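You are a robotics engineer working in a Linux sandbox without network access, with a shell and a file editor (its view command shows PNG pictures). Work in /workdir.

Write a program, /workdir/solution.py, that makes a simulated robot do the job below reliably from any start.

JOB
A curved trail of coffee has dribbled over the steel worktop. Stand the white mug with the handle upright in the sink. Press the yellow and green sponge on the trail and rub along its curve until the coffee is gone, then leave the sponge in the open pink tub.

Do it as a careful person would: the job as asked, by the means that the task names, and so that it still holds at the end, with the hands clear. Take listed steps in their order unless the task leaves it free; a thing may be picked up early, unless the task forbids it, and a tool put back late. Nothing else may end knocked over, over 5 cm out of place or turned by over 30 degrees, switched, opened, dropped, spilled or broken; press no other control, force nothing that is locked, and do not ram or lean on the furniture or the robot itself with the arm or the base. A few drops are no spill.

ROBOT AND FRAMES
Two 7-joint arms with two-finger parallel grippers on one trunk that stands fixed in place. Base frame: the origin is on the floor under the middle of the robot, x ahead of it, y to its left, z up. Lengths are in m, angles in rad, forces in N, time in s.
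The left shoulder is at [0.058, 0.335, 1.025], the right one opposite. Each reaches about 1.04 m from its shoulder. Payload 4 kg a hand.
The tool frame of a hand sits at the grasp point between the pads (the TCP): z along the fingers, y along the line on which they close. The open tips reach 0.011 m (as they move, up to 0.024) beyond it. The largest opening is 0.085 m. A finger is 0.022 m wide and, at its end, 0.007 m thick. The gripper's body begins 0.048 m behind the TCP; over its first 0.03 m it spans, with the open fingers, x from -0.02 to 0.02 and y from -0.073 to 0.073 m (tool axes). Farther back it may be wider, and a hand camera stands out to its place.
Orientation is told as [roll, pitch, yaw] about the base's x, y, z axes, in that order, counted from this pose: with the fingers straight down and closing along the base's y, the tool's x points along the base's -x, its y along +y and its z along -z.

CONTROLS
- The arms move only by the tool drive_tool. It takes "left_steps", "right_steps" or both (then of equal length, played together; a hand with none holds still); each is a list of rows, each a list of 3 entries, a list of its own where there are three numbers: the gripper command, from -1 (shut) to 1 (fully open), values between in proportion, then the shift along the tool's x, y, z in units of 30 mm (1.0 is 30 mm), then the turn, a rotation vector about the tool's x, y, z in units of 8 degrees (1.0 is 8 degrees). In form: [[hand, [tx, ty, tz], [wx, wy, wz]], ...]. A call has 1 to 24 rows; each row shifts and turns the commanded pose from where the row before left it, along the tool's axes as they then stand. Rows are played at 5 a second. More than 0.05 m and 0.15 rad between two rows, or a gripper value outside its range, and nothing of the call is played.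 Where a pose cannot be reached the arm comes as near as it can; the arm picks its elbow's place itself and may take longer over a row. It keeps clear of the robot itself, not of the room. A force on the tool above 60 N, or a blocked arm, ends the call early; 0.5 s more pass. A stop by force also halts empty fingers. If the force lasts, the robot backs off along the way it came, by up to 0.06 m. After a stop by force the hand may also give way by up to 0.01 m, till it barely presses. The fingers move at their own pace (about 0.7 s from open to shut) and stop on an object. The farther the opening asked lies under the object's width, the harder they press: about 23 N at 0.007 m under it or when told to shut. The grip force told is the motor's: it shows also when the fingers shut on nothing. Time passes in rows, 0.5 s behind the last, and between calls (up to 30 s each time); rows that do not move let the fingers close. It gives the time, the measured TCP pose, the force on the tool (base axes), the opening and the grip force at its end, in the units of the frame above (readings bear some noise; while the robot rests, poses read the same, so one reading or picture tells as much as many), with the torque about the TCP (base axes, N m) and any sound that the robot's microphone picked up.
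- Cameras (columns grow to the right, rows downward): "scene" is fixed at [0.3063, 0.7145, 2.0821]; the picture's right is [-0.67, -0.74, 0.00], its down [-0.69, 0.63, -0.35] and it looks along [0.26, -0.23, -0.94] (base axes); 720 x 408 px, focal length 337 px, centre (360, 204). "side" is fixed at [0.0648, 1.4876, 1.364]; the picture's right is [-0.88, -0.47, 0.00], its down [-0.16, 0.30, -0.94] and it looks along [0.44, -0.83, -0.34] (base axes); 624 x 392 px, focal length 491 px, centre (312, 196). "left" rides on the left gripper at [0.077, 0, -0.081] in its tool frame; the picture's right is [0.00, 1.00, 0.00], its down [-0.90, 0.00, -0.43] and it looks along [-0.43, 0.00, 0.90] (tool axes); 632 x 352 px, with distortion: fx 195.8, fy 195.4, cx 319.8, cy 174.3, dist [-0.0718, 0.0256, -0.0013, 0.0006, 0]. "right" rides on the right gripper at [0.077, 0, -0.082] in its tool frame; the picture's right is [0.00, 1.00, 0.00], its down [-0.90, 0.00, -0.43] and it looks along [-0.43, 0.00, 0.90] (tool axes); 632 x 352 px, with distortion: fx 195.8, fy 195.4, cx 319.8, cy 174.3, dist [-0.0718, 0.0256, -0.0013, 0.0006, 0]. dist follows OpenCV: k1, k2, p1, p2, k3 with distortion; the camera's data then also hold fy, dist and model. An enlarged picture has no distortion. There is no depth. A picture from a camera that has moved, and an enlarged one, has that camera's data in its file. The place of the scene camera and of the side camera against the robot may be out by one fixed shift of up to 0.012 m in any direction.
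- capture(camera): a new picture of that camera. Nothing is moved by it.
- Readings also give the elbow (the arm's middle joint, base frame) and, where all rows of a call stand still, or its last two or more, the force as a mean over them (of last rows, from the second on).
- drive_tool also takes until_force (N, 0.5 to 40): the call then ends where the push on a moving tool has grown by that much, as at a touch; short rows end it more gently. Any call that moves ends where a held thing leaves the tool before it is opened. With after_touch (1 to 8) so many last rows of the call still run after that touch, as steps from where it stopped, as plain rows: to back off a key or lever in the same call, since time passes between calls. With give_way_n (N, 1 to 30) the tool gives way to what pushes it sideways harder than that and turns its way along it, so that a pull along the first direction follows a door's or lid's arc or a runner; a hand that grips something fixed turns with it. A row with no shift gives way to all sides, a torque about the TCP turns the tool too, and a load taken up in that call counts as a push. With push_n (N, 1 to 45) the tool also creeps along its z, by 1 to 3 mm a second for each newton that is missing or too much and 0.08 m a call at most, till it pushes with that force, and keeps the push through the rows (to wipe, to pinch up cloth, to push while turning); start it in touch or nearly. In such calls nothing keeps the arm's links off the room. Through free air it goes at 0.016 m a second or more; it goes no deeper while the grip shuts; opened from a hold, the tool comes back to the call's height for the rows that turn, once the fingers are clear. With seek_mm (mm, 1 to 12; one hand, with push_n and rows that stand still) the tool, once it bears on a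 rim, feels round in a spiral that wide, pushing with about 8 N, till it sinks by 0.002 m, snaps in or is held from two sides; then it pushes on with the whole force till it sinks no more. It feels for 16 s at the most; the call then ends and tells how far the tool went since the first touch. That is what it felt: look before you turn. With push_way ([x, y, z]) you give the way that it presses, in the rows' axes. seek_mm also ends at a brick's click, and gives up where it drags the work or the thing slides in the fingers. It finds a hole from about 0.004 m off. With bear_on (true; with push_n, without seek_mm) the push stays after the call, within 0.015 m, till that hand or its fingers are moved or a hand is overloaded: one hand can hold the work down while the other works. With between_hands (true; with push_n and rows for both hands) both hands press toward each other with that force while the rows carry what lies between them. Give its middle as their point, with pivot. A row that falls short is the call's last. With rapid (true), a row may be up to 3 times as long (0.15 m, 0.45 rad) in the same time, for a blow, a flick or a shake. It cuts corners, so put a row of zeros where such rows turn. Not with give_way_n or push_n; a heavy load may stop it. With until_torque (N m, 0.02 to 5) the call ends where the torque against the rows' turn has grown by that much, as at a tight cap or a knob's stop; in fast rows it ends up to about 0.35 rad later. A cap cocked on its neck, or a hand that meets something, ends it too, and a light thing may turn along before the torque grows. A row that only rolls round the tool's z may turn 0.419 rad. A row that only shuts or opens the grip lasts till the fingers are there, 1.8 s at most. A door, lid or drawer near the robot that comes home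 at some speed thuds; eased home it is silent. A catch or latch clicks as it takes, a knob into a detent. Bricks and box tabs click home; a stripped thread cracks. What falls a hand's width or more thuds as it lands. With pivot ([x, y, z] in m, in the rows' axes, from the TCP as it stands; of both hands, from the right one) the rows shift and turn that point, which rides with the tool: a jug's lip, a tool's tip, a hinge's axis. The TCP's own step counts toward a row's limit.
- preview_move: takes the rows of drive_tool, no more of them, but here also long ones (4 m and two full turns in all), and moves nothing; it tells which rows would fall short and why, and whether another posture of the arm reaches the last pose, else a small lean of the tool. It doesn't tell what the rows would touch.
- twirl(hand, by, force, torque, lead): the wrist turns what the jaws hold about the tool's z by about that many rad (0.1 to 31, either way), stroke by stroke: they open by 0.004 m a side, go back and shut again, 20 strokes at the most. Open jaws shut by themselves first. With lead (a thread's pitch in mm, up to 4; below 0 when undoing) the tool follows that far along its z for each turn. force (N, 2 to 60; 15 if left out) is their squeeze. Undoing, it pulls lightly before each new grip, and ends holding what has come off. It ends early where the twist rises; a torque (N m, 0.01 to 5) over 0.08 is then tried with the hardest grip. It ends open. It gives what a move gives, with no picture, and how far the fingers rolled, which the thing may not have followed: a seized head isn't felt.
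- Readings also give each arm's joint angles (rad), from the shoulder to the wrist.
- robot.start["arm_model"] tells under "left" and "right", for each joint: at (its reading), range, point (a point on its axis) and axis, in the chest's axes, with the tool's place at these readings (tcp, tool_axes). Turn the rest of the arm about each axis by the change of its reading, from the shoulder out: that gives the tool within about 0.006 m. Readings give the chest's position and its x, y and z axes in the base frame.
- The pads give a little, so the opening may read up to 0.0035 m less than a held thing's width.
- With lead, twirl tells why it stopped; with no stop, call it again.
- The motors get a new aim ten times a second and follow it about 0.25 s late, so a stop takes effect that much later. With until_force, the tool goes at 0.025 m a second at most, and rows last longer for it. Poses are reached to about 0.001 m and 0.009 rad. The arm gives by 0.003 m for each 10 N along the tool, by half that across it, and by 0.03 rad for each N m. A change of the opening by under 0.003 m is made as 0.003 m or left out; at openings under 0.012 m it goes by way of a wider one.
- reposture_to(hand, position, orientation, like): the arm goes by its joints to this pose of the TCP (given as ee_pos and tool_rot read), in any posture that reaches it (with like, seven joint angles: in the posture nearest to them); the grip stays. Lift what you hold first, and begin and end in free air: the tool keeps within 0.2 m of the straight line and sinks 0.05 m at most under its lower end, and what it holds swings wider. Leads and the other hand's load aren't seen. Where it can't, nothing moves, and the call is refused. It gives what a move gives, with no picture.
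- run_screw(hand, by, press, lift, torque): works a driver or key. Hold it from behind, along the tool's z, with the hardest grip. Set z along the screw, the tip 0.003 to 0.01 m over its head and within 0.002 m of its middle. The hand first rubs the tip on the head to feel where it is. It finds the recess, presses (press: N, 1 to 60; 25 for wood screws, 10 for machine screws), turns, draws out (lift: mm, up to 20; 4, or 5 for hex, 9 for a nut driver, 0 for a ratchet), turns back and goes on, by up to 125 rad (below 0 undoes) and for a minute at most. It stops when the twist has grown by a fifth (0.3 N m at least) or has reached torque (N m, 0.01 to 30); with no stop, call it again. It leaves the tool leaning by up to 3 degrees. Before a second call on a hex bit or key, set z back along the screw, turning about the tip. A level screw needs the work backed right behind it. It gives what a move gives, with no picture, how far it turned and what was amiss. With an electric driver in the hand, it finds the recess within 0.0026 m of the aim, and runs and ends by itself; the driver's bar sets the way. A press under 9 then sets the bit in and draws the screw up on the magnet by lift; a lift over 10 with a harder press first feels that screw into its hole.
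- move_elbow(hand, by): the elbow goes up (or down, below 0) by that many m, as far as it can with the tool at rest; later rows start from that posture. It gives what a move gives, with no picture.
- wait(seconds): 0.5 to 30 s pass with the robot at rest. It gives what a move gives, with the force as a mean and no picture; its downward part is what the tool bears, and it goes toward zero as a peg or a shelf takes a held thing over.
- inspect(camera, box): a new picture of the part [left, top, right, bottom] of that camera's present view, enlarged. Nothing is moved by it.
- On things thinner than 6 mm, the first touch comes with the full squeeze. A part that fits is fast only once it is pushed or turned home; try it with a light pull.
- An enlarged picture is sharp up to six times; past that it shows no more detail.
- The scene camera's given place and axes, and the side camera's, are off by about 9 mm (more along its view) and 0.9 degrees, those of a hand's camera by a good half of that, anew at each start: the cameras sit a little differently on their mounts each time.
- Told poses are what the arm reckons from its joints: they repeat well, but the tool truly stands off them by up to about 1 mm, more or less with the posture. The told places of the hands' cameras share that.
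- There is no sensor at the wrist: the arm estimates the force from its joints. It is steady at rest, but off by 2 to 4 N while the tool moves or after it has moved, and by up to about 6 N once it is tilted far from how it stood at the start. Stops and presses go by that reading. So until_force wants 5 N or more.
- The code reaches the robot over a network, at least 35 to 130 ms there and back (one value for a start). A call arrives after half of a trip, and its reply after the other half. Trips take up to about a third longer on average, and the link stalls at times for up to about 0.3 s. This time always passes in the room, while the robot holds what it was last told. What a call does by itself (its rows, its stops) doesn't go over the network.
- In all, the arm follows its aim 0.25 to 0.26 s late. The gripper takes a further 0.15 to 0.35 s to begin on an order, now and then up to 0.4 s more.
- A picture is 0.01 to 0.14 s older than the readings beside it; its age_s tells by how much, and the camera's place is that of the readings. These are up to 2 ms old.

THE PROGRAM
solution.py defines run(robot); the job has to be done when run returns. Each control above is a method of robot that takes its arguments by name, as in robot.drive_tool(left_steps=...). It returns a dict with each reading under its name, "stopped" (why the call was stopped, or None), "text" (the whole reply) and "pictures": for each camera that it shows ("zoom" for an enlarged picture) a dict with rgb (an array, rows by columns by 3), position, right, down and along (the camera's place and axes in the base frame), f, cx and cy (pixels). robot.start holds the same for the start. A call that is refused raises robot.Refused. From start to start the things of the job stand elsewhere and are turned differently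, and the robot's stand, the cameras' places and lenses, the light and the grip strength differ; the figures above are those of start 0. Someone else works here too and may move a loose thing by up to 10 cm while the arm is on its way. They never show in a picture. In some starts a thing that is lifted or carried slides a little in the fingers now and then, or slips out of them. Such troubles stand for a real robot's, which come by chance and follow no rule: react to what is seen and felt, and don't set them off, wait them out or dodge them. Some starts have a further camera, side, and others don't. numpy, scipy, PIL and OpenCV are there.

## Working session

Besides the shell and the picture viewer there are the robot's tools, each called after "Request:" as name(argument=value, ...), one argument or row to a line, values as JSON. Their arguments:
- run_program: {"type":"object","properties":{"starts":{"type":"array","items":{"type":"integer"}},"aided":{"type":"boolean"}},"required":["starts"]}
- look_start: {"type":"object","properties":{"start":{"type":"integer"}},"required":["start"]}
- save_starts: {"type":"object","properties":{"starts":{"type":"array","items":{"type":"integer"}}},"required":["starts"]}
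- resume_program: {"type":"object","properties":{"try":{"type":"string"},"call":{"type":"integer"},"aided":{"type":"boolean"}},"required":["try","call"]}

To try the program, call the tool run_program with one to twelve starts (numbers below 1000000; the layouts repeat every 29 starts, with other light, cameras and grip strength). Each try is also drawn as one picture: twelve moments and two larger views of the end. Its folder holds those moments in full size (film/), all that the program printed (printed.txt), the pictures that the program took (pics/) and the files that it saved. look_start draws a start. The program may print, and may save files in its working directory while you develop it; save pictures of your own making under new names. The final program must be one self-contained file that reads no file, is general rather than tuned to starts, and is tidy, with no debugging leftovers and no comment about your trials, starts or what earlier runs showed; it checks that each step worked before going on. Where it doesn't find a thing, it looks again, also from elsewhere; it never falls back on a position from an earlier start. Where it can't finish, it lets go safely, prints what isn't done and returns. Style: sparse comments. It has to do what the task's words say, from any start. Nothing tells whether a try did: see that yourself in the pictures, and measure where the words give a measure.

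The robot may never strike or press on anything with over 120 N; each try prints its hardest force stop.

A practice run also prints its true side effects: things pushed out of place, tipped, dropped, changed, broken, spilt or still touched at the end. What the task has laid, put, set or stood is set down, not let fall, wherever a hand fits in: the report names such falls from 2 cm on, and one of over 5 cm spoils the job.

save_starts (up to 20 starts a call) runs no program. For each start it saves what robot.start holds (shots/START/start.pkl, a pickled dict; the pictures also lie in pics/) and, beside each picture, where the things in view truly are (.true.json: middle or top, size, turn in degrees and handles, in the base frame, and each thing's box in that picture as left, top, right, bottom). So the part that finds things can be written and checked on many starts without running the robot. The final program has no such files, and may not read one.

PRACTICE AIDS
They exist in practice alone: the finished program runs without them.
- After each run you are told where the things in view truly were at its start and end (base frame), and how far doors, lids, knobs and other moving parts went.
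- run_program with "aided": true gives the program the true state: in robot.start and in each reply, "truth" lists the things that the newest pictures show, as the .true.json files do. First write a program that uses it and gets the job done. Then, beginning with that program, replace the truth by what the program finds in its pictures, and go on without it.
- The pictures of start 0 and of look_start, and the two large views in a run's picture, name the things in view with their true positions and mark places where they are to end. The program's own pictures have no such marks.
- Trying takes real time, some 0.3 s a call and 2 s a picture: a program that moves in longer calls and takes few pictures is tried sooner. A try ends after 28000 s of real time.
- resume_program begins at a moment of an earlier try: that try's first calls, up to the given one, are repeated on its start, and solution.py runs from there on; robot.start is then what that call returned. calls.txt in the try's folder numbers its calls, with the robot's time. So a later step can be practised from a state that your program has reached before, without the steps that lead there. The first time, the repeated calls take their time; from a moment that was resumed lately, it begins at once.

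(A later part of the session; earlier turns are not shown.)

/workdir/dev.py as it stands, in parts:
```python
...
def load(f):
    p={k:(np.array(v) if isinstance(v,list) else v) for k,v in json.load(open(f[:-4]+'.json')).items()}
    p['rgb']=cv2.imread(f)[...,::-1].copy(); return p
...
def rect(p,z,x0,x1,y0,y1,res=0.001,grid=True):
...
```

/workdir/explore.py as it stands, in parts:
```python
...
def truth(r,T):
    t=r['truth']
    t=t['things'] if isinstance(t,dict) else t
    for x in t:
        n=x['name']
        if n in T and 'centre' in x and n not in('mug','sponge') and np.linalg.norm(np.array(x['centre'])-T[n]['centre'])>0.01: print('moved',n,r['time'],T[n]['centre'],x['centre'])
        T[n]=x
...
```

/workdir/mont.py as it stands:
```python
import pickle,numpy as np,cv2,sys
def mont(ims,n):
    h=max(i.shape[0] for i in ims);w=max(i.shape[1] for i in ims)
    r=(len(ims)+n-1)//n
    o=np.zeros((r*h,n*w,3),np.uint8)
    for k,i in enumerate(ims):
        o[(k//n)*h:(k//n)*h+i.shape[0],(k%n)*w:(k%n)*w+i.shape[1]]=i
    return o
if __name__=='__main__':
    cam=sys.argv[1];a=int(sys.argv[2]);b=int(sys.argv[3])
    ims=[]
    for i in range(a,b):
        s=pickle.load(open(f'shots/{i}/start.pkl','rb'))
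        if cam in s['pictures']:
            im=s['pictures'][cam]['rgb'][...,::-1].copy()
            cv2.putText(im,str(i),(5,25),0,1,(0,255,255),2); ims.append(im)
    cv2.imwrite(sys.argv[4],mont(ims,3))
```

Request:
run_program(
  starts=[1,2,3,4,5,6,8,9,11,17,21,22],
  aided=true,
)

```text
start 1: the program ran to its end; ended at 90 s after 62 calls; force stops 0; side effects: none; picture: runs/005_start1/film.png
truly, at the start (base frame, m): mug middle [0.628, 0.311, 0.91], turned -171.0 degrees; sink top [0.715, 0.9, 0.685], turned -90.0 degrees; sponge middle [0.73, 0.43, 0.876]; washing tub middle [0.78, 0.105, 0.923], turned -90.0 degrees; food waste bag middle [0.556, 0.088, 0.891], its own corners [[0.481, 0.183, 0.864], [0.486, -0.005, 0.864], [0.63, 0.01, 0.864], [0.631, 0.167, 0.864]], 63% lying open; draining tray middle [0.55, 0.097, 0.897], turned -90.0 degrees; chopping board middle [0.825, -0.041, 1.09], turned 180.0 degrees
truly, at the end (base frame, m): mug middle [0.577, 0.289, 0.91], turned -160.0 degrees; sink top [0.715, 0.9, 0.685], turned -90.0 degrees; sponge middle [0.785, 0.104, 0.88]; washing tub middle [0.78, 0.105, 0.923], turned -90.0 degrees; draining tray middle [0.55, 0.097, 0.897], turned -90.0 degrees; food waste bag middle [0.556, 0.088, 0.891], its own corners [[0.481, 0.183, 0.864], [0.486, -0.005, 0.864], [0.63, 0.01, 0.864], [0.631, 0.167, 0.864]], 63% lying open; sieve middle [0.826, 0.425, 1.182], turned -90.0 degrees; tub lid middle [0.86, 0.315, 0.882], turned -90.0 degrees
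truly, parts that move: tap spout turns from -35 (shut) to 25 (open) degrees: 0 at the start, 0 to 0 on the way, 0 at the end; left sink door turns from 0 (shut) to 95 (open) degrees: 0 at the start, 0 to 0 on the way, 0 at the end; right sink door turns from 0 (shut) to 95 (open) degrees: 0 at the start, 0 to 0 on the way, 0 at the end; dish soap pump slides from 0 (shut) to 13 (open) mm: -0 at the start, -0 to -0 on the way, -0 at the end

start 2: the program ran to its end; ended at 97 s after 62 calls; force stops 0; side effects: none; picture: runs/005_start2/film.png
truly, at the start (base frame, m): mug middle [0.65, 0.263, 0.91], turned 60.0 degrees; sink top [0.715, 0.85, 0.685], turned -90.0 degrees; sponge middle [0.662, 0.399, 0.876]; washing tub middle [0.78, 0.055, 0.923], turned -90.0 degrees; food waste bag middle [0.556, 0.038, 0.891], its own corners [[0.481, 0.133, 0.864], [0.486, -0.055, 0.864], [0.63, -0.04, 0.864], [0.631, 0.117, 0.864]], 63% lying open; draining tray middle [0.55, 0.047, 0.897], turned -90.0 degrees
truly, at the end (base frame, m): mug middle [0.648, 0.857, 0.735], turned 73.0 degrees; sink top [0.715, 0.85, 0.685], turned -90.0 degrees; sponge middle [0.787, 0.052, 0.88]; washing tub middle [0.779, 0.055, 0.923], turned -90.0 degrees; sieve middle [0.827, 0.375, 1.182], turned -90.0 degrees; draining tray middle [0.55, 0.047, 0.897], turned -90.0 degrees; food waste bag middle [0.556, 0.038, 0.891], its own corners [[0.481, 0.133, 0.864], [0.486, -0.055, 0.864], [0.63, -0.04, 0.864], [0.631, 0.117, 0.864]], 63% lying open; tub lid middle [0.86, 0.265, 0.882], turned -90.0 degrees
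truly, parts that move: tap spout turns from -35 (shut) to 25 (open) degrees: 0 at the start, 0 to 0 on the way, 0 at the end; left sink door turns from 0 (shut) to 95 (open) degrees: 0 at the start, 0 to 0 on the way, 0 at the end; right sink door turns from 0 (shut) to 95 (open) degrees: 0 at the start, 0 to 0 on the way, 0 at the end

start 3: the program ran to its end; ended at 96 s after 62 calls; force stops 0; side effects: none; picture: runs/005_start3/film.png
truly, at the start (base frame, m): mug middle [0.7, 0.263, 0.91], turned 60.0 degrees; sink top [0.765, 0.85, 0.685], turned -90.0 degrees; sponge middle [0.727, 0.397, 0.876]; washing tub middle [0.83, 0.055, 0.923], turned -90.0 degrees; food waste bag middle [0.606, 0.038, 0.891], its own corners [[0.531, 0.133, 0.864], [0.536, -0.055, 0.864], [0.68, -0.04, 0.864], [0.681, 0.117, 0.864]], 63% lying open; draining tray middle [0.6, 0.047, 0.897], turned -90.0 degrees
truly, at the end (base frame, m): mug middle [0.7, 0.263, 0.91], turned 60.0 degrees; sink top [0.765, 0.85, 0.685], turned -90.0 degrees; sponge middle [0.842, 0.05, 0.88]; washing tub middle [0.826, 0.056, 0.923], turned -90.0 degrees; food waste bag middle [0.606, 0.038, 0.891], its own corners [[0.531, 0.133, 0.864], [0.536, -0.055, 0.864], [0.68, -0.04, 0.864], [0.681, 0.117, 0.864]], 63% lying open; draining tray middle [0.6, 0.047, 0.897], turned -90.0 degrees; chopping board middle [0.875, -0.091, 1.09], turned 180.0 degrees; tub lid middle [0.91, 0.265, 0.882], turned -90.0 degrees; sieve middle [0.877, 0.375, 1.182], turned -90.0 degrees; kitchen roll middle [1.098, 0.082, 1.11], turned -90.0 degrees; soy sauce bottle middle [1.122, -0.05, 1.125], turned -125.0 degrees
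truly, parts that move: tap spout turns from -35 (shut) to 25 (open) degrees: 0 at the start, 0 to 0 on the way, 0 at the end; right sink door turns from 0 (shut) to 95 (open) degrees: 0 at the start, 0 to 0 on the way, 0 at the end
wipe 58.2 stopped in row 5 (left hand): the arm was blocked (arm near the other arm); the commanded pose is now the measured one

start 4: the program ran to its end; ended at 87 s after 62 calls; force stops 0; side effects: none; picture: runs/005_start4/film.png
truly, at the start (base frame, m): mug middle [0.65, 0.313, 0.91], turned 60.0 degrees; sink top [0.715, 0.9, 0.685], turned -90.0 degrees; sponge middle [0.651, 0.447, 0.876]; washing tub middle [0.78, 0.105, 0.923], turned -90.0 degrees; food waste bag middle [0.556, 0.088, 0.891], its own corners [[0.481, 0.183, 0.864], [0.486, -0.005, 0.864], [0.63, 0.01, 0.864], [0.631, 0.167, 0.864]], 63% lying open; draining tray middle [0.55, 0.097, 0.897], turned -90.0 degrees
truly, at the end (base frame, m): mug middle [0.647, 0.906, 0.735], turned 76.0 degrees; sink top [0.715, 0.9, 0.685], turned -90.0 degrees; sponge middle [0.783, 0.102, 0.88]; washing tub middle [0.78, 0.105, 0.923], turned -90.0 degrees; draining tray middle [0.55, 0.097, 0.897], turned -90.0 degrees; food waste bag middle [0.556, 0.088, 0.891], its own corners [[0.481, 0.183, 0.864], [0.486, -0.005, 0.864], [0.63, 0.01, 0.864], [0.631, 0.167, 0.864]], 63% lying open; sieve middle [0.826, 0.425, 1.182], turned -90.0 degrees; tub lid middle [0.86, 0.315, 0.882], turned -90.0 degrees
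truly, parts that move: tap spout turns from -35 (shut) to 25 (open) degrees: 0 at the start, 0 to 0 on the way, 0 at the end; left sink door turns from 0 (shut) to 95 (open) degrees: 0 at the start, 0 to 0 on the way, 0 at the end; right sink door turns from 0 (shut) to 95 (open) degrees: 0 at the start, 0 to 0 on the way, 0 at the end

start 5: the program ran to its end; ended at 90 s after 62 calls; force stops 0; side effects: none; picture: runs/005_start5/film.png
truly, at the start (base frame, m): mug middle [0.694, 0.267, 0.91], turned -7.0 degrees; sink top [0.765, 0.85, 0.685], turned -90.0 degrees; sponge middle [0.78, 0.38, 0.876]; washing tub middle [0.83, 0.055, 0.923], turned -90.0 degrees; food waste bag middle [0.606, 0.038, 0.891], its own corners [[0.531, 0.133, 0.864], [0.536, -0.055, 0.864], [0.68, -0.04, 0.864], [0.681, 0.117, 0.864]], 63% lying open; draining tray middle [0.6, 0.047, 0.897], turned -90.0 degrees; chopping board middle [0.875, -0.091, 1.09], turned 180.0 degrees
truly, at the end (base frame, m): mug middle [0.706, 0.845, 0.735], turned 26.0 degrees; sink top [0.765, 0.85, 0.685], turned -90.0 degrees; sponge middle [0.837, 0.054, 0.88]; washing tub middle [0.827, 0.055, 0.923], turned -90.0 degrees; draining tray middle [0.6, 0.047, 0.897], turned -90.0 degrees; food waste bag middle [0.606, 0.038, 0.891], its own corners [[0.531, 0.133, 0.864], [0.536, -0.055, 0.864], [0.68, -0.04, 0.864], [0.681, 0.117, 0.864]], 63% lying open; sieve middle [0.877, 0.375, 1.182], turned -90.0 degrees
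truly, parts that move: tap spout turns from -35 (shut) to 25 (open) degrees: 0 at the start, 0 to 0 on the way, 0 at the end; left sink door turns from 0 (shut) to 95 (open) degrees: 0 at the start, 0 to 0 on the way, 0 at the end; right sink door turns from 0 (shut) to 95 (open) degrees: 0 at the start, 0 to 0 on the way, 0 at the end; dish soap pump slides from 0 (shut) to 13 (open) mm: -0 at the start, -0 to -0 on the way, -0 at the end

start 6: the program ran to its end; ended at 96 s after 62 calls; force stops 0; side effects: none; picture: runs/005_start6/film.png
truly, at the start (base frame, m): mug middle [0.635, 0.251, 0.91], turned -178.0 degrees; sink top [0.765, 0.85, 0.685], turned -90.0 degrees; sponge middle [0.78, 0.38, 0.876]; washing tub middle [0.83, 0.055, 0.923], turned -90.0 degrees; food waste bag middle [0.606, 0.038, 0.891], its own corners [[0.531, 0.133, 0.864], [0.536, -0.055, 0.864], [0.68, -0.04, 0.864], [0.681, 0.117, 0.864]], 63% lying open; draining tray middle [0.6, 0.047, 0.897], turned -90.0 degrees
truly, at the end (base frame, m): mug middle [0.68, 0.829, 0.735], turned -140.0 degrees; sink top [0.765, 0.85, 0.685], turned -90.0 degrees; sponge middle [0.839, 0.053, 0.88]; washing tub middle [0.828, 0.055, 0.923], turned -90.0 degrees; draining tray middle [0.6, 0.047, 0.897], turned -90.0 degrees; food waste bag middle [0.606, 0.038, 0.891], its own corners [[0.531, 0.133, 0.864], [0.536, -0.055, 0.864], [0.68, -0.04, 0.864], [0.681, 0.117, 0.864]], 63% lying open; sieve middle [0.877, 0.375, 1.182], turned -90.0 degrees
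truly, parts that move: tap spout turns from -35 (shut) to 25 (open) degrees: 0 at the start, 0 to 0 on the way, 0 at the end; left sink door turns from 0 (shut) to 95 (open) degrees: 0 at the start, 0 to 0 on the way, 0 at the end; right sink door turns from 0 (shut) to 95 (open) degrees: 0 at the start, 0 to 0 on the way, 0 at the end; dish soap pump slides from 0 (shut) to 13 (open) mm: -0 at the start, -0 to -0 on the way, -0 at the end

start 8: the program ran to its end; ended at 93 s after 62 calls; force stops 0; side effects: none; picture: runs/005_start8/film.png
truly, at the start (base frame, m): mug middle [0.545, 0.313, 0.91], turned 4.0 degrees; sink top [0.715, 0.9, 0.685], turned -90.0 degrees; sponge middle [0.679, 0.422, 0.876]; washing tub middle [0.78, 0.105, 0.923], turned -90.0 degrees; food waste bag middle [0.556, 0.088, 0.891], its own corners [[0.481, 0.183, 0.864], [0.486, -0.005, 0.864], [0.63, 0.01, 0.864], [0.631, 0.167, 0.864]], 63% lying open; draining tray middle [0.55, 0.097, 0.897], turned -90.0 degrees
truly, at the end (base frame, m): mug middle [0.662, 0.917, 0.735], turned 61.0 degrees; sink top [0.715, 0.9, 0.685], turned -90.0 degrees; sponge middle [0.784, 0.104, 0.88]; washing tub middle [0.779, 0.105, 0.923], turned -90.0 degrees; draining tray middle [0.55, 0.097, 0.897], turned -90.0 degrees; food waste bag middle [0.556, 0.088, 0.891], its own corners [[0.481, 0.183, 0.864], [0.486, -0.005, 0.864], [0.63, 0.01, 0.864], [0.631, 0.167, 0.864]], 63% lying open; sieve middle [0.827, 0.425, 1.182], turned -90.0 degrees; tub lid middle [0.86, 0.315, 0.882], turned -90.0 degrees
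truly, parts that move: tap spout turns from -35 (shut) to 25 (open) degrees: 0 at the start, 0 to 0 on the way, 0 at the end; left sink door turns from 0 (shut) to 95 (open) degrees: 0 at the start, 0 to 0 on the way, 0 at the end; right sink door turns from 0 (shut) to 95 (open) degrees: 0 at the start, 0 to 0 on the way, 0 at the end

start 9: the program ran to its end; ended at 97 s after 62 calls; force stops 0; side effects: none; picture: runs/005_start9/film.png
truly, at the start (base frame, m): mug middle [0.639, 0.266, 0.91], turned -178.0 degrees; sink top [0.715, 0.85, 0.685], turned -90.0 degrees; sponge middle [0.658, 0.39, 0.876]; washing tub middle [0.78, 0.055, 0.923], turned -90.0 degrees; food waste bag middle [0.556, 0.038, 0.891], its own corners [[0.481, 0.133, 0.864], [0.486, -0.055, 0.864], [0.63, -0.04, 0.864], [0.631, 0.117, 0.864]], 63% lying open; draining tray middle [0.55, 0.047, 0.897], turned -90.0 degrees; chopping board middle [0.825, -0.091, 1.09], turned 180.0 degrees
truly, at the end (base frame, m): mug middle [0.588, 0.251, 0.91], turned -144.0 degrees; sink top [0.715, 0.85, 0.685], turned -90.0 degrees; sponge middle [0.786, 0.052, 0.88]; washing tub middle [0.78, 0.055, 0.923], turned -90.0 degrees; sieve middle [0.827, 0.375, 1.182], turned -90.0 degrees; draining tray middle [0.55, 0.047, 0.897], turned -90.0 degrees; food waste bag middle [0.556, 0.038, 0.891], its own corners [[0.481, 0.133, 0.864], [0.486, -0.055, 0.864], [0.63, -0.04, 0.864], [0.631, 0.117, 0.864]], 63% lying open; tub lid middle [0.86, 0.265, 0.882], turned -90.0 degrees
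truly, parts that move: tap spout turns from -35 (shut) to 25 (open) degrees: 0 at the start, 0 to 0 on the way, 0 at the end; left sink door turns from 0 (shut) to 95 (open) degrees: 0 at the start, 0 to 0 on the way, 0 at the end; right sink door turns from 0 (shut) to 95 (open) degrees: 0 at the start, 0 to 0 on the way, 0 at the end

start 11: the program ran to its end; ended at 98 s after 62 calls; force stops 0; side effects: none; picture: runs/005_start11/film.png
truly, at the start (base frame, m): mug middle [0.716, 0.267, 0.91], turned 3.0 degrees; sink top [0.765, 0.85, 0.685], turned -90.0 degrees; sponge middle [0.699, 0.394, 0.876]; washing tub middle [0.83, 0.055, 0.923], turned -90.0 degrees; food waste bag middle [0.606, 0.038, 0.891], its own corners [[0.531, 0.133, 0.864], [0.536, -0.055, 0.864], [0.68, -0.04, 0.864], [0.681, 0.117, 0.864]], 63% lying open; draining tray middle [0.6, 0.047, 0.897], turned -90.0 degrees
truly, at the end (base frame, m): mug middle [0.706, 0.85, 0.735], turned 40.0 degrees; sink top [0.765, 0.85, 0.685], turned -90.0 degrees; sponge middle [0.841, 0.053, 0.88]; washing tub middle [0.827, 0.056, 0.923], turned -90.0 degrees; draining tray middle [0.6, 0.047, 0.897], turned -90.0 degrees; food waste bag middle [0.606, 0.038, 0.891], its own corners [[0.531, 0.133, 0.864], [0.536, -0.055, 0.864], [0.68, -0.04, 0.864], [0.681, 0.117, 0.864]], 63% lying open; sieve middle [0.877, 0.375, 1.182], turned -90.0 degrees
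truly, parts that move: tap spout turns from -35 (shut) to 25 (open) degrees: 0 at the start, 0 to 0 on the way, 0 at the end; left sink door turns from 0 (shut) to 95 (open) degrees: 0 at the start, 0 to 0 on the way, 0 at the end; right sink door turns from 0 (shut) to 95 (open) degrees: 0 at the start, 0 to 0 on the way, 0 at the end

start 17: the program ran to its end; ended at 93 s after 62 calls; force stops 0; side effects: none; picture: runs/005_start17/film.png
truly, at the start (base frame, m): mug middle [0.572, 0.266, 0.91], turned -2.0 degrees; sink top [0.765, 0.85, 0.685], turned -90.0 degrees; sponge middle [0.78, 0.38, 0.876]; washing tub middle [0.83, 0.055, 0.923], turned -90.0 degrees; food waste bag middle [0.606, 0.038, 0.891], its own corners [[0.531, 0.133, 0.864], [0.536, -0.055, 0.864], [0.68, -0.04, 0.864], [0.681, 0.117, 0.864]], 63% lying open; draining tray middle [0.6, 0.047, 0.897], turned -90.0 degrees
truly, at the end (base frame, m): mug middle [0.71, 0.847, 0.735], turned 37.0 degrees; sink top [0.765, 0.85, 0.685], turned -90.0 degrees; sponge middle [0.841, 0.049, 0.88]; washing tub middle [0.826, 0.056, 0.923], turned -90.0 degrees; draining tray middle [0.6, 0.047, 0.897], turned -90.0 degrees; food waste bag middle [0.606, 0.038, 0.891], its own corners [[0.531, 0.133, 0.864], [0.536, -0.055, 0.864], [0.68, -0.04, 0.864], [0.681, 0.117, 0.864]], 63% lying open; sieve middle [0.877, 0.375, 1.182], turned -90.0 degrees
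truly, parts that move: tap spout turns from -35 (shut) to 25 (open) degrees: 0 at the start, 0 to 0 on the way, 0 at the end; left sink door turns from 0 (shut) to 95 (open) degrees: 0 at the start, 0 to 0 on the way, 0 at the end; right sink door turns from 0 (shut) to 95 (open) degrees: 0 at the start, 0 to 0 on the way, 0 at the end; dish soap pump slides from 0 (shut) to 13 (open) mm: -0 at the start, -0 to -0 on the way, -0 at the end

start 21: the program ran to its end; ended at 97 s after 62 calls; force stops 0; side effects: none; picture: runs/005_start21/film.png
truly, at the start (base frame, m): mug middle [0.693, 0.275, 0.91], turned 92.0 degrees; sink top [0.765, 0.85, 0.685], turned -90.0 degrees; sponge middle [0.78, 0.38, 0.876]; washing tub middle [0.83, 0.055, 0.923], turned -90.0 degrees; food waste bag middle [0.606, 0.038, 0.891], its own corners [[0.531, 0.133, 0.864], [0.536, -0.055, 0.864], [0.68, -0.04, 0.864], [0.681, 0.117, 0.864]], 63% lying open; draining tray middle [0.6, 0.047, 0.897], turned -90.0 degrees
truly, at the end (base frame, m): mug middle [0.698, 0.856, 0.735], turned 68.0 degrees; sink top [0.765, 0.85, 0.685], turned -90.0 degrees; sponge middle [0.841, 0.051, 0.88]; washing tub middle [0.827, 0.056, 0.923], turned -90.0 degrees; draining tray middle [0.6, 0.047, 0.897], turned -90.0 degrees; food waste bag middle [0.606, 0.038, 0.891], its own corners [[0.531, 0.133, 0.864], [0.536, -0.055, 0.864], [0.68, -0.04, 0.864], [0.681, 0.117, 0.864]], 63% lying open; sieve middle [0.877, 0.375, 1.182], turned -90.0 degrees
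truly, parts that move: tap spout turns from -35 (shut) to 25 (open) degrees: 0 at the start, 0 to 0 on the way, 0 at the end; left sink door turns from 0 (shut) to 95 (open) degrees: 0 at the start, 0 to 0 on the way, 0 at the end; right sink door turns from 0 (shut) to 95 (open) degrees: 0 at the start, 0 to 0 on the way, 0 at the end; dish soap pump slides from 0 (shut) to 13 (open) mm: -0 at the start, -0 to -0 on the way, -0 at the end

start 22: the program ran to its end; ended at 96 s after 62 calls; force stops 0; side effects: none; picture: runs/005_start22/film.png
truly, at the start (base frame, m): mug middle [0.7, 0.263, 0.91], turned 60.0 degrees; sink top [0.765, 0.85, 0.685], turned -90.0 degrees; sponge middle [0.78, 0.38, 0.876]; washing tub middle [0.83, 0.055, 0.923], turned -90.0 degrees; food waste bag middle [0.606, 0.038, 0.891], its own corners [[0.531, 0.133, 0.864], [0.536, -0.055, 0.864], [0.68, -0.04, 0.864], [0.681, 0.117, 0.864]], 63% lying open; draining tray middle [0.6, 0.047, 0.897], turned -90.0 degrees
truly, at the end (base frame, m): mug middle [0.696, 0.857, 0.735], turned 72.0 degrees; sink top [0.765, 0.85, 0.685], turned -90.0 degrees; sponge middle [0.838, 0.054, 0.88]; washing tub middle [0.827, 0.056, 0.923], turned -90.0 degrees; draining tray middle [0.6, 0.047, 0.897], turned -90.0 degrees; food waste bag middle [0.606, 0.038, 0.891], its own corners [[0.531, 0.133, 0.864], [0.536, -0.055, 0.864], [0.68, -0.04, 0.864], [0.681, 0.117, 0.864]], 63% lying open; sieve middle [0.877, 0.375, 1.182], turned -90.0 degrees
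truly, parts that move: tap spout turns from -35 (shut) to 25 (open) degrees: 0 at the start, 0 to 0 on the way, 0 at the end; left sink door turns from 0 (shut) to 95 (open) degrees: 0 at the start, 0 to 0 on the way, 0 at the end; right sink door turns from 0 (shut) to 95 (open) degrees: 0 at the start, 0 to 0 on the way, 0 at the end; dish soap pump slides from 0 (shut) to 13 (open) mm: -0 at the start, -0 to -0 on the way, -0 at the end
```

```bash
cd /workdir; for s in 1 3 9; do echo == $s; sed -n '9,23p' runs/005_start$s/log.txt | sed 's/sponge.*//' | cut -c1-170; done; for s in 2 4 5 6 8 11 17 21 22; do echo $s $(grep -E 'mup|mover|mset' runs/005_start$s/log.txt | awk '{print $6,$8}') $(grep -E '^(shut|set)' runs/005_start$s/log.txt | sed 's/.*w \([0-9.]* [0-9.]*\).*/\1/'); done; grep -E 'wipe' runs/005_start3/log.txt | cut -c1-150
```

```text
== 1
pre 14.2 [0.6125 0.3455 1.0463] -169.8 [17.7  3.5] w 0.0473 0.1 F [-1.1 -0.6 -1.5]  []
    mpre mug [0.628, 0.311, 0.91] -171.0 0 
    mpre2 mug [0.572, 0.3, 0.91] -174.0 0 
down 17.6 [0.6409 0.3503 0.9454] -169.9 [17.7  3.3] w 0.0473 0.1 F [ 0.3  0.6 -0.5]  []
shut 19.5 [0.6405 0.3508 0.9456] -169.9 [17.9  2.9] w 0.0 20.2 F [ 1.  -0.4 -0.3]  []
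    mshut mug [0.572, 0.3, 0.91] -174.0 0 
up 20.5 [0.6406 0.3511 0.996 ] -169.8 [17.9  2.9] w 0.0 19.5 F [ 0.1  1.2 -0.8]  []
    mup mug [0.572, 0.3, 0.91] -174.0 0 
over 23.3 [0.6205 0.7303 0.9957] -134.6 [12.6 12.6] w 0.0 20.2 F [-0.2 -0.5 -1.1]  []
    mover mug [0.572, 0.3, 0.91] -174.0 0 
in 25.5 [0.6178 0.9109 0.8714] -134.4 [12.2 12.8] w 0.0 20.2 F [-1.1  1.6  0. ]  []
in 26.4 [0.6188 0.9107 0.8103] -134.3 [12.2 13. ] w 0.0 19.9 F [-0.4 -0.3  0.6]  []
set 29.4 [0.6187 0.9099 0.7494] -134.3 [12.2 13. ] w 0.0 19.3 F [-1.  -0.3 -0.1]  []
    mset mug [0.572, 0.3, 0.91] -174.0 0 
open 31.8 [0.619  0.9093 0.7498] -134.3 [12.2 13. ] w 0.0401 0.2 F [-0.8 -0.1 -0.3]  []
== 3
pre 15.1 [0.6098 0.4728 1.0619] -149.7 [17.1 10.2] w 0.0471 0.0 F [-0.3  0.3  0.3]  []
    mpre mug [0.7, 0.263, 0.91] 60.0 0 
    mpre2 mug [0.7, 0.263, 0.91] 60.0 0 
down 17.1 [0.6099 0.4727 1.0619] -149.8 [17.1 10. ] w 0.0471 0.1 F [-1.5  1.1  0. ]  []
shut 19.3 [0.6099 0.4727 1.0619] -149.8 [17.1 10. ] w 0.0 24.3 F [-1.5  1.  -0.1]  []
    mshut mug [0.7, 0.263, 0.91] 60.0 0 
up 20.5 [0.6105 0.4728 1.1131] -149.8 [17.1 10.1] w 0.0 25.3 F [-1.1  1.  -1.4]  []
    mup mug [0.7, 0.263, 0.91] 60.0 0 
over 22.1 [0.6434 0.587  1.1118] -144.6 [15.7 11.3] w 0.0 25.0 F [-0.9  1.  -0.2]  []
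    mover mug [0.7, 0.263, 0.91] 60.0 0 
in 23.1 [0.6429 0.5883 1.1099] -144.6 [15.9 11.3] w 0.0 25.0 F [-0.1 -1.  -0.1]  []
in 23.9 [0.6441 0.59   1.1074] -144.6 [15.9 11.3] w 0.0 25.7 F [-1.1 -0.4  0.2]  []
set 24.8 [0.6449 0.5927 1.1032] -144.6 [16.2 11.8] w 0.0 24.8 F [-0.8  0.5 -0.6]  []
    mset mug [0.7, 0.263, 0.91] 60.0 0 
open 27.0 [0.6446 0.5931 1.1031] -144.6 [16.1 11.8] w 0.04 0.0 F [-1.1  0.9 -1.2]  []
== 9
pre 16.2 [0.6222 0.2984 1.0462] -169.8 [11.8  2. ] w 0.0473 0.0 F [ 1.1  1.2 -0.2]  []
    mpre mug [0.639, 0.266, 0.91] -178.0 0 
    mpre2 mug [0.589, 0.266, 0.91] -178.0 0 
down 20.6 [0.6519 0.3041 0.946 ] -169.9 [11.7  1.8] w 0.0473 0.0 F [ 0.5 -1.4  1.3] stopped in row 2 (left hand): the force on the tool changed by as much as was asked; t
shut 23.0 [0.6523 0.3036 0.9467] -169.9 [11.8  1.8] w 0.0 22.5 F [ 0.5 -0.4  1. ]  []
    mshut mug [0.585, 0.265, 0.91] -178.0 0 
up 24.8 [0.6518 0.3031 0.9956] -169.9 [11.8  1.8] w 0.0 22.5 F [-0.3  0.3 -0.9]  []
    mup mug [0.585, 0.265, 0.91] -178.0 0 
over 28.4 [0.6193 0.6794 0.9977] -137.0 [8.9 8.2] w 0.0 22.5 F [ 1.  -0.6  0.1]  []
    mover mug [0.585, 0.265, 0.91] -178.0 0 
in 31.2 [0.6187 0.8621 0.871 ] -137.0 [8.9 8.2] w 0.0 22.7 F [1.4 0.1 0.8]  []
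in 32.1 [0.6185 0.8606 0.8098] -137.0 [8.9 8.2] w 0.0 22.3 F [0.9 0.2 1.3]  []
set 35.1 [0.618  0.8602 0.7501] -137.0 [8.9 8.2] w 0.0 22.9 F [0.6 0.4 1.6]  []
    mset mug [0.585, 0.265, 0.91] -178.0 0 
open 37.9 [0.6186 0.8599 0.7494] -137.0 [8.9 8.2] w 0.0399 0.0 F [0.3 0.7 0.8]  []
2 60.0 sponge 73.0 sponge 73.0 sponge 0.0072 21.4 2 0.0443 7.7 2
4 60.0 sponge 75.0 sponge 75.0 sponge 0.008 32.1 2 0.0436 8.3 2
5 -5.0 sponge 25.0 sponge 25.0 sponge 0.008 29.9 2 0.0444 6.6 2
6 -173.0 sponge -143.0 sponge -141.0 sponge 0.0084 33.4 2 0.044 7.3 2
8 7.0 sponge 45.0 sponge 46.0 sponge 0.0084 32.4 2 0.0436 7.5 2
11 6.0 sponge 37.0 sponge 37.0 sponge 0.0084 31.1 2 0.044 7.9 2
17 2.0 sponge 33.0 sponge 32.0 sponge 0.0083 21.1 2 0.044 7.1 2
21 92.0 sponge 67.0 sponge 67.0 sponge 0.0076 44.8 2 0.0436 7.5 2
22 61.0 sponge 72.0 sponge 72.0 sponge 0.0081 35.8 2 0.044 7.1 2
wipe 58.2 [0.5875 0.3617 0.8922] -34.7 [0.3 0.2] w 0.0437 7.5 F [-2.6  1.2  3.3] stopped in row 5 (left hand): the arm was blocked (arm near the other
wipe 70.5 [0.6524 0.3898 0.8872] -35.1 [-0.4 -0.1] w 0.0439 9.1 F [-4.6  0.2  9.8]  ['stops so far: 2']
```

```bash
cd /workdir; cut -c1-130 runs/005_start3/log.txt | grep -v '^   ' | sed -n '1,4p;16,26p'; for s in 2 4 5 6 8 11 17 21 22; do echo $s $(grep -E 'mup|mover|mset' runs/005_start$s/log.txt | sed 's/.*\] [-0-9.]* \([0-9]*\) sponge.*/\1/') $(grep -E '^(set)' runs/005_start$s/log.txt | sed 's/.*\[\([0-9. ]*\)\] -[0-9].*/\1/'); done; python -c "
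import pickle
for i in range(29):
    s=pickle.load(open(f'shots/{i}/start.pkl','rb'));print(i,s['left_joint angles'],s['left_elbow'], s['right_elbow'])
"
```

```text
a 4.9 [0.58   0.4197 1.1407] -9.9 [ 4.9 -0. ] w 0.0851 0.1 F [-1.2  1.6 -2.4]  []
a 6.9 [0.58   0.2493 1.1393] -24.9 [4.9 0.1] w 0.0851 0.0 F [-1.   1.9 -1. ]  []
k 11.3 [0.5802 0.6204 1.0797] -150.4 [17.5  9.8] w 0.0851 0.0 F [-1.2 -0.3 -0.4]  []
k 13.3 [0.583  0.6332 1.0756] -149.9 [17.5 10.3] w 0.0851 0.1 F [-1.4  0.9 -1.3]  []
a 33.9 [0.5797 0.4    1.1205] -15.1 [ 4.8 -0.2] w 0.0851 0.1 F [-0.7  1.1 -0.3]  []
pre 39.4 [0.7073 0.3956 0.9698] -187.4 [-0.1  0.4] w 0.0851 0.0 F [-0.2  0.8 -1.1]  []
down 42.8 [0.7261 0.3965 0.8902] -187.2 [-0.1  0.3] w 0.0851 0.1 F [-0.6  1.  -1.1]  []
shut 45.9 [0.727  0.3964 0.8936] -187.3 [0.2 0.4] w 0.0437 6.7 F [-2.4  1.5  2.6]  []
up 46.9 [0.7265 0.396  0.9404] -187.3 [0.  0.3] w 0.0432 6.3 F [ 1.3  1.2 -1.8]  []
look 51.9 [0.6599 0.3012 1.1004] -35.1 [ 0.1 -0.1] w 0.0432 7.1 F [-1.4  2.2  0.5]  []
above 54.1 [0.6549 0.3903 0.909 ] -34.8 [ 0.2 -0.3] w 0.0432 6.4 F [-1.3  1.6 -0.3]  []
touch 55.9 [0.6556 0.3899 0.894 ] -34.8 [ 0.2 -0.2] w 0.0437 7.5 F [-2.   0.7  3. ] stopped in row 2 (left hand): the force on the
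wipe 58.2 [0.5875 0.3617 0.8922] -34.7 [0.3 0.2] w 0.0437 7.5 F [-2.6  1.2  3.3] stopped in row 5 (left hand): the arm was blocked
look 61.2 [0.6602 0.3006 1.0991] -34.8 [-0.1  0.1] w 0.0432 6.4 F [-0.3  2.3 -1.2]  ['stops so far: 2']
above 63.2 [0.6553 0.3888 0.9094] -34.7 [-0.1 -0.1] w 0.0432 6.6 F [-1.   2.   0.1]  ['stops so far: 2']
2 3 3 3 0.6193 0.8608 0.7718 0.7801 0.0549 0.9003
4 4 3 3 0.6184 0.9102 0.7741 0.7809 0.105 0.8984
5 4 3 3 0.6687 0.8599 0.7738 0.8309 0.0547 0.8957
6 4 3 4 0.6695 0.8606 0.7735 0.8305 0.0547 0.8994
8 3 9 11 0.6186 0.9108 0.7776 0.7806 0.1051 0.8978
11 4 3 3 0.6684 0.8608 0.7728 0.8306 0.0554 0.8946
17 4 4 4 0.6685 0.8598 0.7736 0.8303 0.0551 0.8988
21 3 3 3 0.6689 0.8613 0.7734 0.8298 0.0546 0.9018
22 4 4 3 0.6692 0.8602 0.7737 0.8312 0.0543 0.8978
0 [-0.457, -0.017, 0.04, 1.463, 0.0, 1.698, -2.644] [0.0519, 0.3321, 1.446] [0.2498, -0.1899, 1.373]
1 [-0.239, 0.0, 0.007, 1.445, 0.0, 1.695, -2.896] [0.0589, 0.3351, 1.4459] [0.2238, -0.1409, 1.363]
2 [-0.271, 0.044, 0.311, 1.403, -0.009, 1.698, -2.566] [0.078, 0.3411, 1.445] [0.1859, -0.1751, 1.3948]
3 [-1.51, -0.29, -0.911, 1.375, -0.251, 1.939, -2.616] [0.045, 0.2061, 1.4269] [0.182, -0.1792, 1.3982]
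4 [-0.478, -0.049, -0.089, 1.403, -0.005, 1.784, -2.754] [0.0382, 0.3252, 1.4448] [0.1741, -0.2151, 1.413]
5 [-0.162, 0.002, 0.072, 1.442, 0.0, 1.696, -2.906] [0.061, 0.336, 1.446] [0.2448, -0.195, 1.378]
6 [-0.222, -0.003, 0.03, 1.449, 0.0, 1.696, -2.89] [0.0571, 0.335, 1.446] [0.185, -0.1858, 1.4]
7 [-0.026, -0.014, 0.276, 1.307, 0.003, 1.848, -2.838] [0.055, 0.335, 1.446] [0.2559, -0.149, 1.35]
8 [-0.307, -0.019, -0.021, 1.464, 0.0, 1.696, -2.855] [0.0509, 0.3329, 1.445] [0.17, -0.222, 1.4161]
9 [-0.799, -0.077, -0.328, 1.513, -0.024, 1.702, -2.672] [0.0321, 0.3091, 1.4438] [0.2549, -0.151, 1.3509]
10 [1.621, -0.412, 0.949, 1.377, 0.363, 1.986, 2.58] [0.0762, 0.4929, 1.4131] [0.2081, -0.14, 1.3701]
11 [-0.67, -0.056, -0.265, 1.497, -0.014, 1.698, -2.738] [0.037, 0.319, 1.445] [0.1849, -0.194, 1.4031]
12 [-0.377, -0.051, -0.021, 1.492, -0.002, 1.698, -2.786] [0.0379, 0.3271, 1.4449] [0.243, -0.1979, 1.3801]
13 [-0.447, -0.082, 0.038, 1.37, 0.002, 1.852, -2.656] [0.0269, 0.32, 1.4441] [0.189, -0.193, 1.4008]
14 [-0.459, -0.047, -0.099, 1.491, -0.005, 1.698, -2.782] [0.0388, 0.3259, 1.4449] [0.145, -0.241, 1.427]
15 [-0.073, 0.014, 0.145, 1.433, -0.003, 1.696, -2.923] [0.0659, 0.3361, 1.4458] [0.228, -0.2029, 1.3889]
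16 [1.609, -0.459, 0.888, 1.403, 0.387, 2.009, 2.538] [0.0751, 0.511, 1.4041] [0.2429, -0.166, 1.3661]
17 [-1.398, -0.122, -0.747, 1.522, -0.091, 1.712, -2.501] [0.0441, 0.276, 1.442] [0.193, -0.174, 1.392]
18 [-0.091, 0.005, 0.14, 1.44, 0.0, 1.696, -2.911] [0.0619, 0.3359, 1.4459] [0.18, -0.2059, 1.4088]
19 [1.0, -0.173, 0.782, 1.386, 0.127, 1.874, 2.951] [0.03, 0.3908, 1.4398] [0.212, -0.2139, 1.4002]
20 [-0.382, -0.075, 0.026, 1.517, 0.002, 1.7, -2.731] [0.0291, 0.323, 1.444] [0.1889, -0.183, 1.3968]
21 [-1.517, -0.339, -0.733, 1.422, -0.243, 1.963, -2.424] [0.0451, 0.1869, 1.42] [0.1839, -0.18, 1.3979]
22 [-0.26, -0.03, 0.079, 1.351, 0.002, 1.824, -2.801] [0.0469, 0.332, 1.4451] [0.178, -0.209, 1.4098]
23 [0.23, 0.087, 0.572, 1.367, -0.045, 1.703, -2.805] [0.1011, 0.327, 1.4439] [0.261, -0.1401, 1.3418]
24 [-0.222, -0.009, 0.037, 1.452, 0.0, 1.696, -2.883] [0.0558, 0.334, 1.4459] [0.1889, -0.177, 1.3951]
25 [1.578, -0.433, 0.894, 1.393, 0.368, 2.002, 2.574] [0.0689, 0.502, 1.409] [0.246, -0.1729, 1.368]
26 [-0.276, 0.005, -0.037, 1.44, 0.0, 1.696, -2.904] [0.06, 0.336, 1.4461] [0.2419, -0.18, 1.3732]
27 [-0.065, 0.014, 0.15, 1.431, -0.002, 1.696, -2.927] [0.066, 0.3361, 1.4461] [0.2499, -0.189, 1.373]
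28 [-0.337, -0.028, -0.031, 1.473, -0.002, 1.696, -2.836] [0.0468, 0.3309, 1.445] [0.258, -0.1461, 1.347]
```

View /workdir/runs/005_start3/film.png

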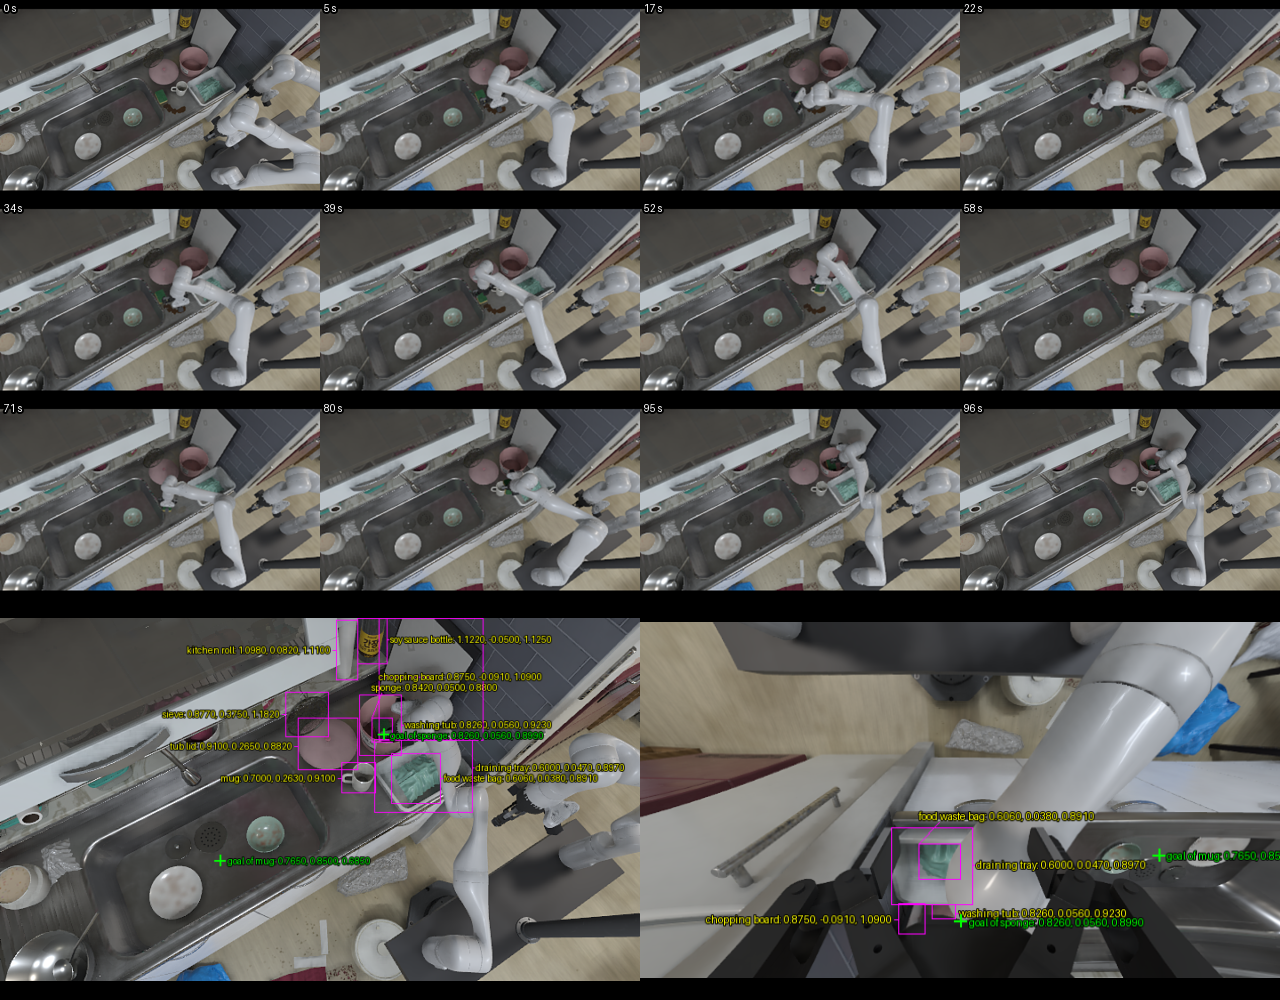

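```bash
cd /workdir; cat >> dev.py <<'E'
def data(d):
    TR=json.load(open(d+'/truth.json'));fs=[f for f in sorted(glob.glob(d+'/pics/*_left.png')) if '/000_' not in f]
    assert len(fs)==len(TR),(d,len(fs),len(TR))
    o={}
    for t,f in zip(TR,fs): t['f']=f;o[t['tag']]=t
    return o
E
python - <<'E'
from dev import *
D=data('runs/005_start17');ims=[]
for k in 's1 s2 k1 k2 mpre mpre2 mdone spre t0 t1 b0 b1'.split():
    im=cv2.imread(D[k]['f']);cv2.putText(im,k,(5,25),0,1,(0,255,255),2);ims.append(im)
cv2.imwrite('v/m.png',cv2.resize(mont(ims,3),None,fx=.85,fy=.85,interpolation=cv2.INTER_AREA))
E
```

```text
(no output)
```

View /workdir/v/m.png

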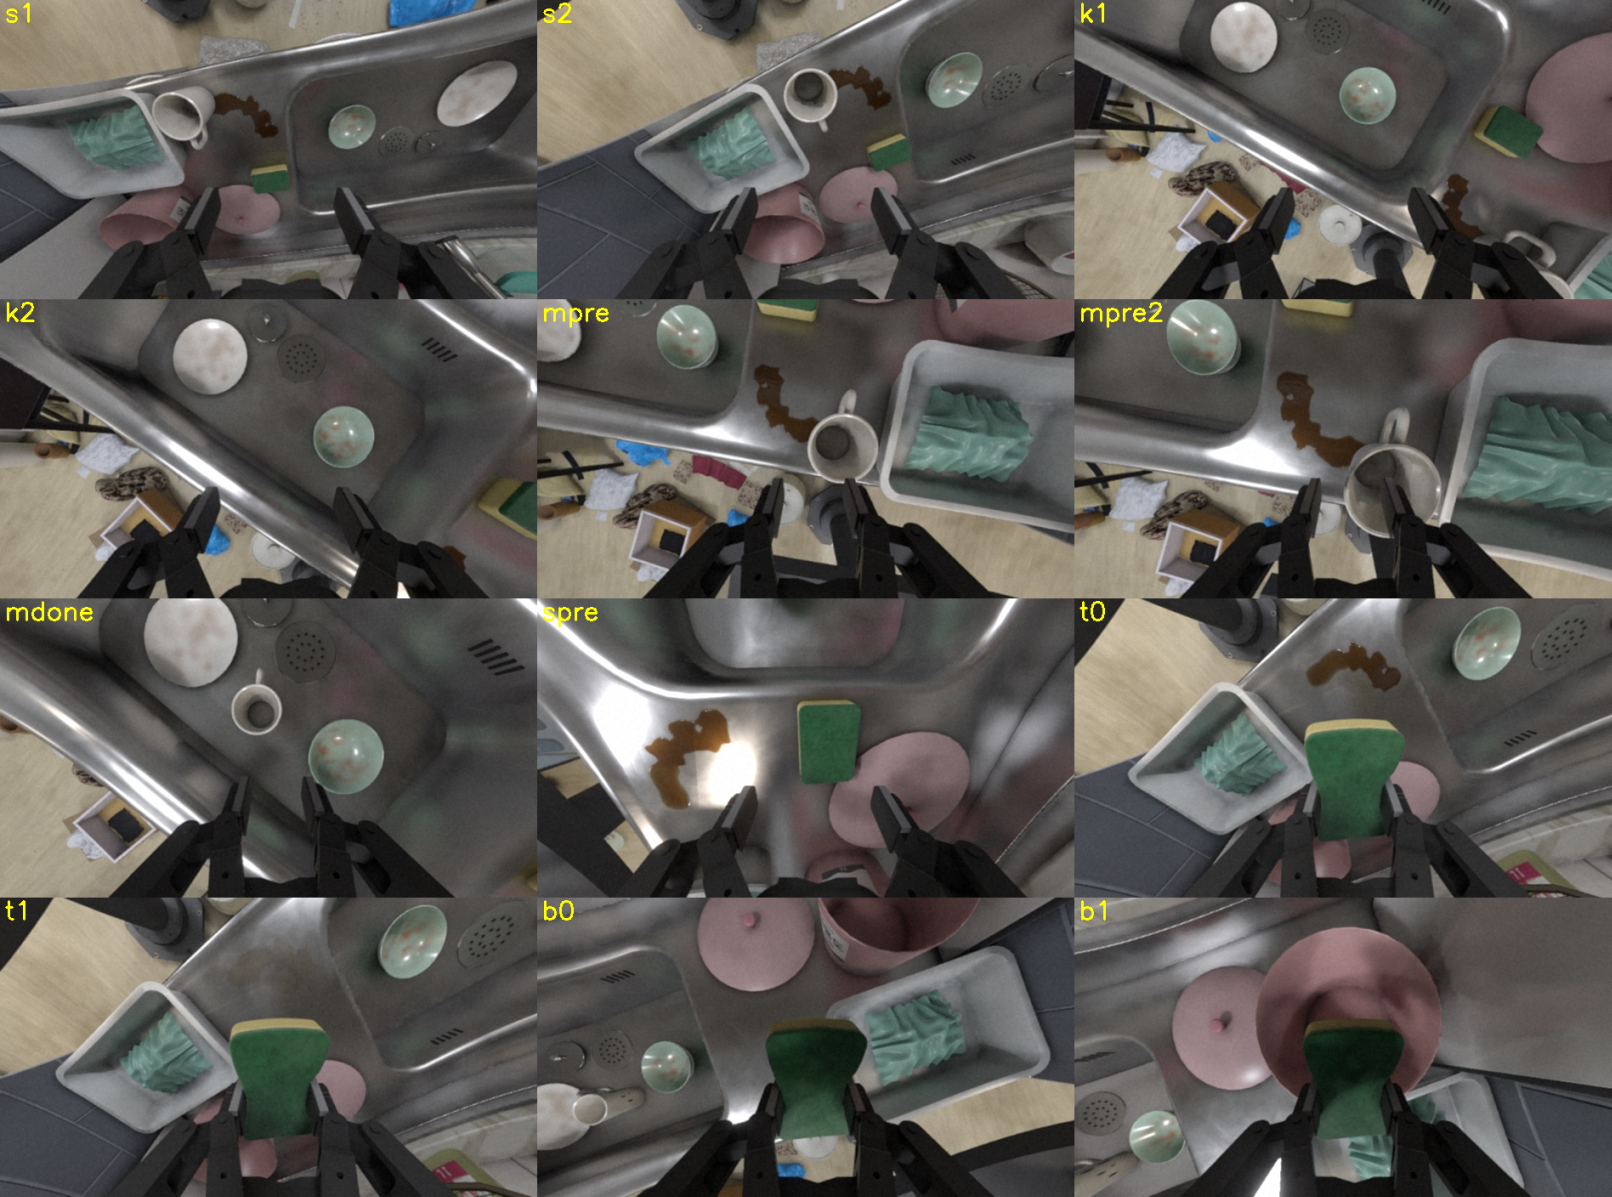

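```bash
cd /workdir; python - <<'E'
from dev import *
ims=[]
for s in [2,5,8,17,22]:
  D=data(f'runs/005_start{s}');o=np.array(D['s1']['T']['sink']['top'])-[0.715,0.85,0.685]
  for k in 't0 t1 t2'.split():
    im=rect(load(D[k]['f']),.86,.44+o[0],.66+o[0],.2+o[1],.46+o[1],grid=False)
    ims.append(cv2.convertScaleAbs(im,alpha=1.6))
  for k in 't0 t1 t2'.split():
    im=rect(load(D[k]['f']),.86,.44+o[0],.66+o[0],.2+o[1],.46+o[1],grid=False)
    g=cv2.GaussianBlur(im.astype('f4'),(0,0),3)+1
    c=np.log(g[...,2]/g[...,0]);c-=np.median(c)
    ims.append(cv2.cvtColor(np.clip(128+c*600,0,255).astype('u1'),cv2.COLOR_GRAY2BGR))
cv2.imwrite('v/m.png',mont(ims,6))
E
```

```text
(no output)
```

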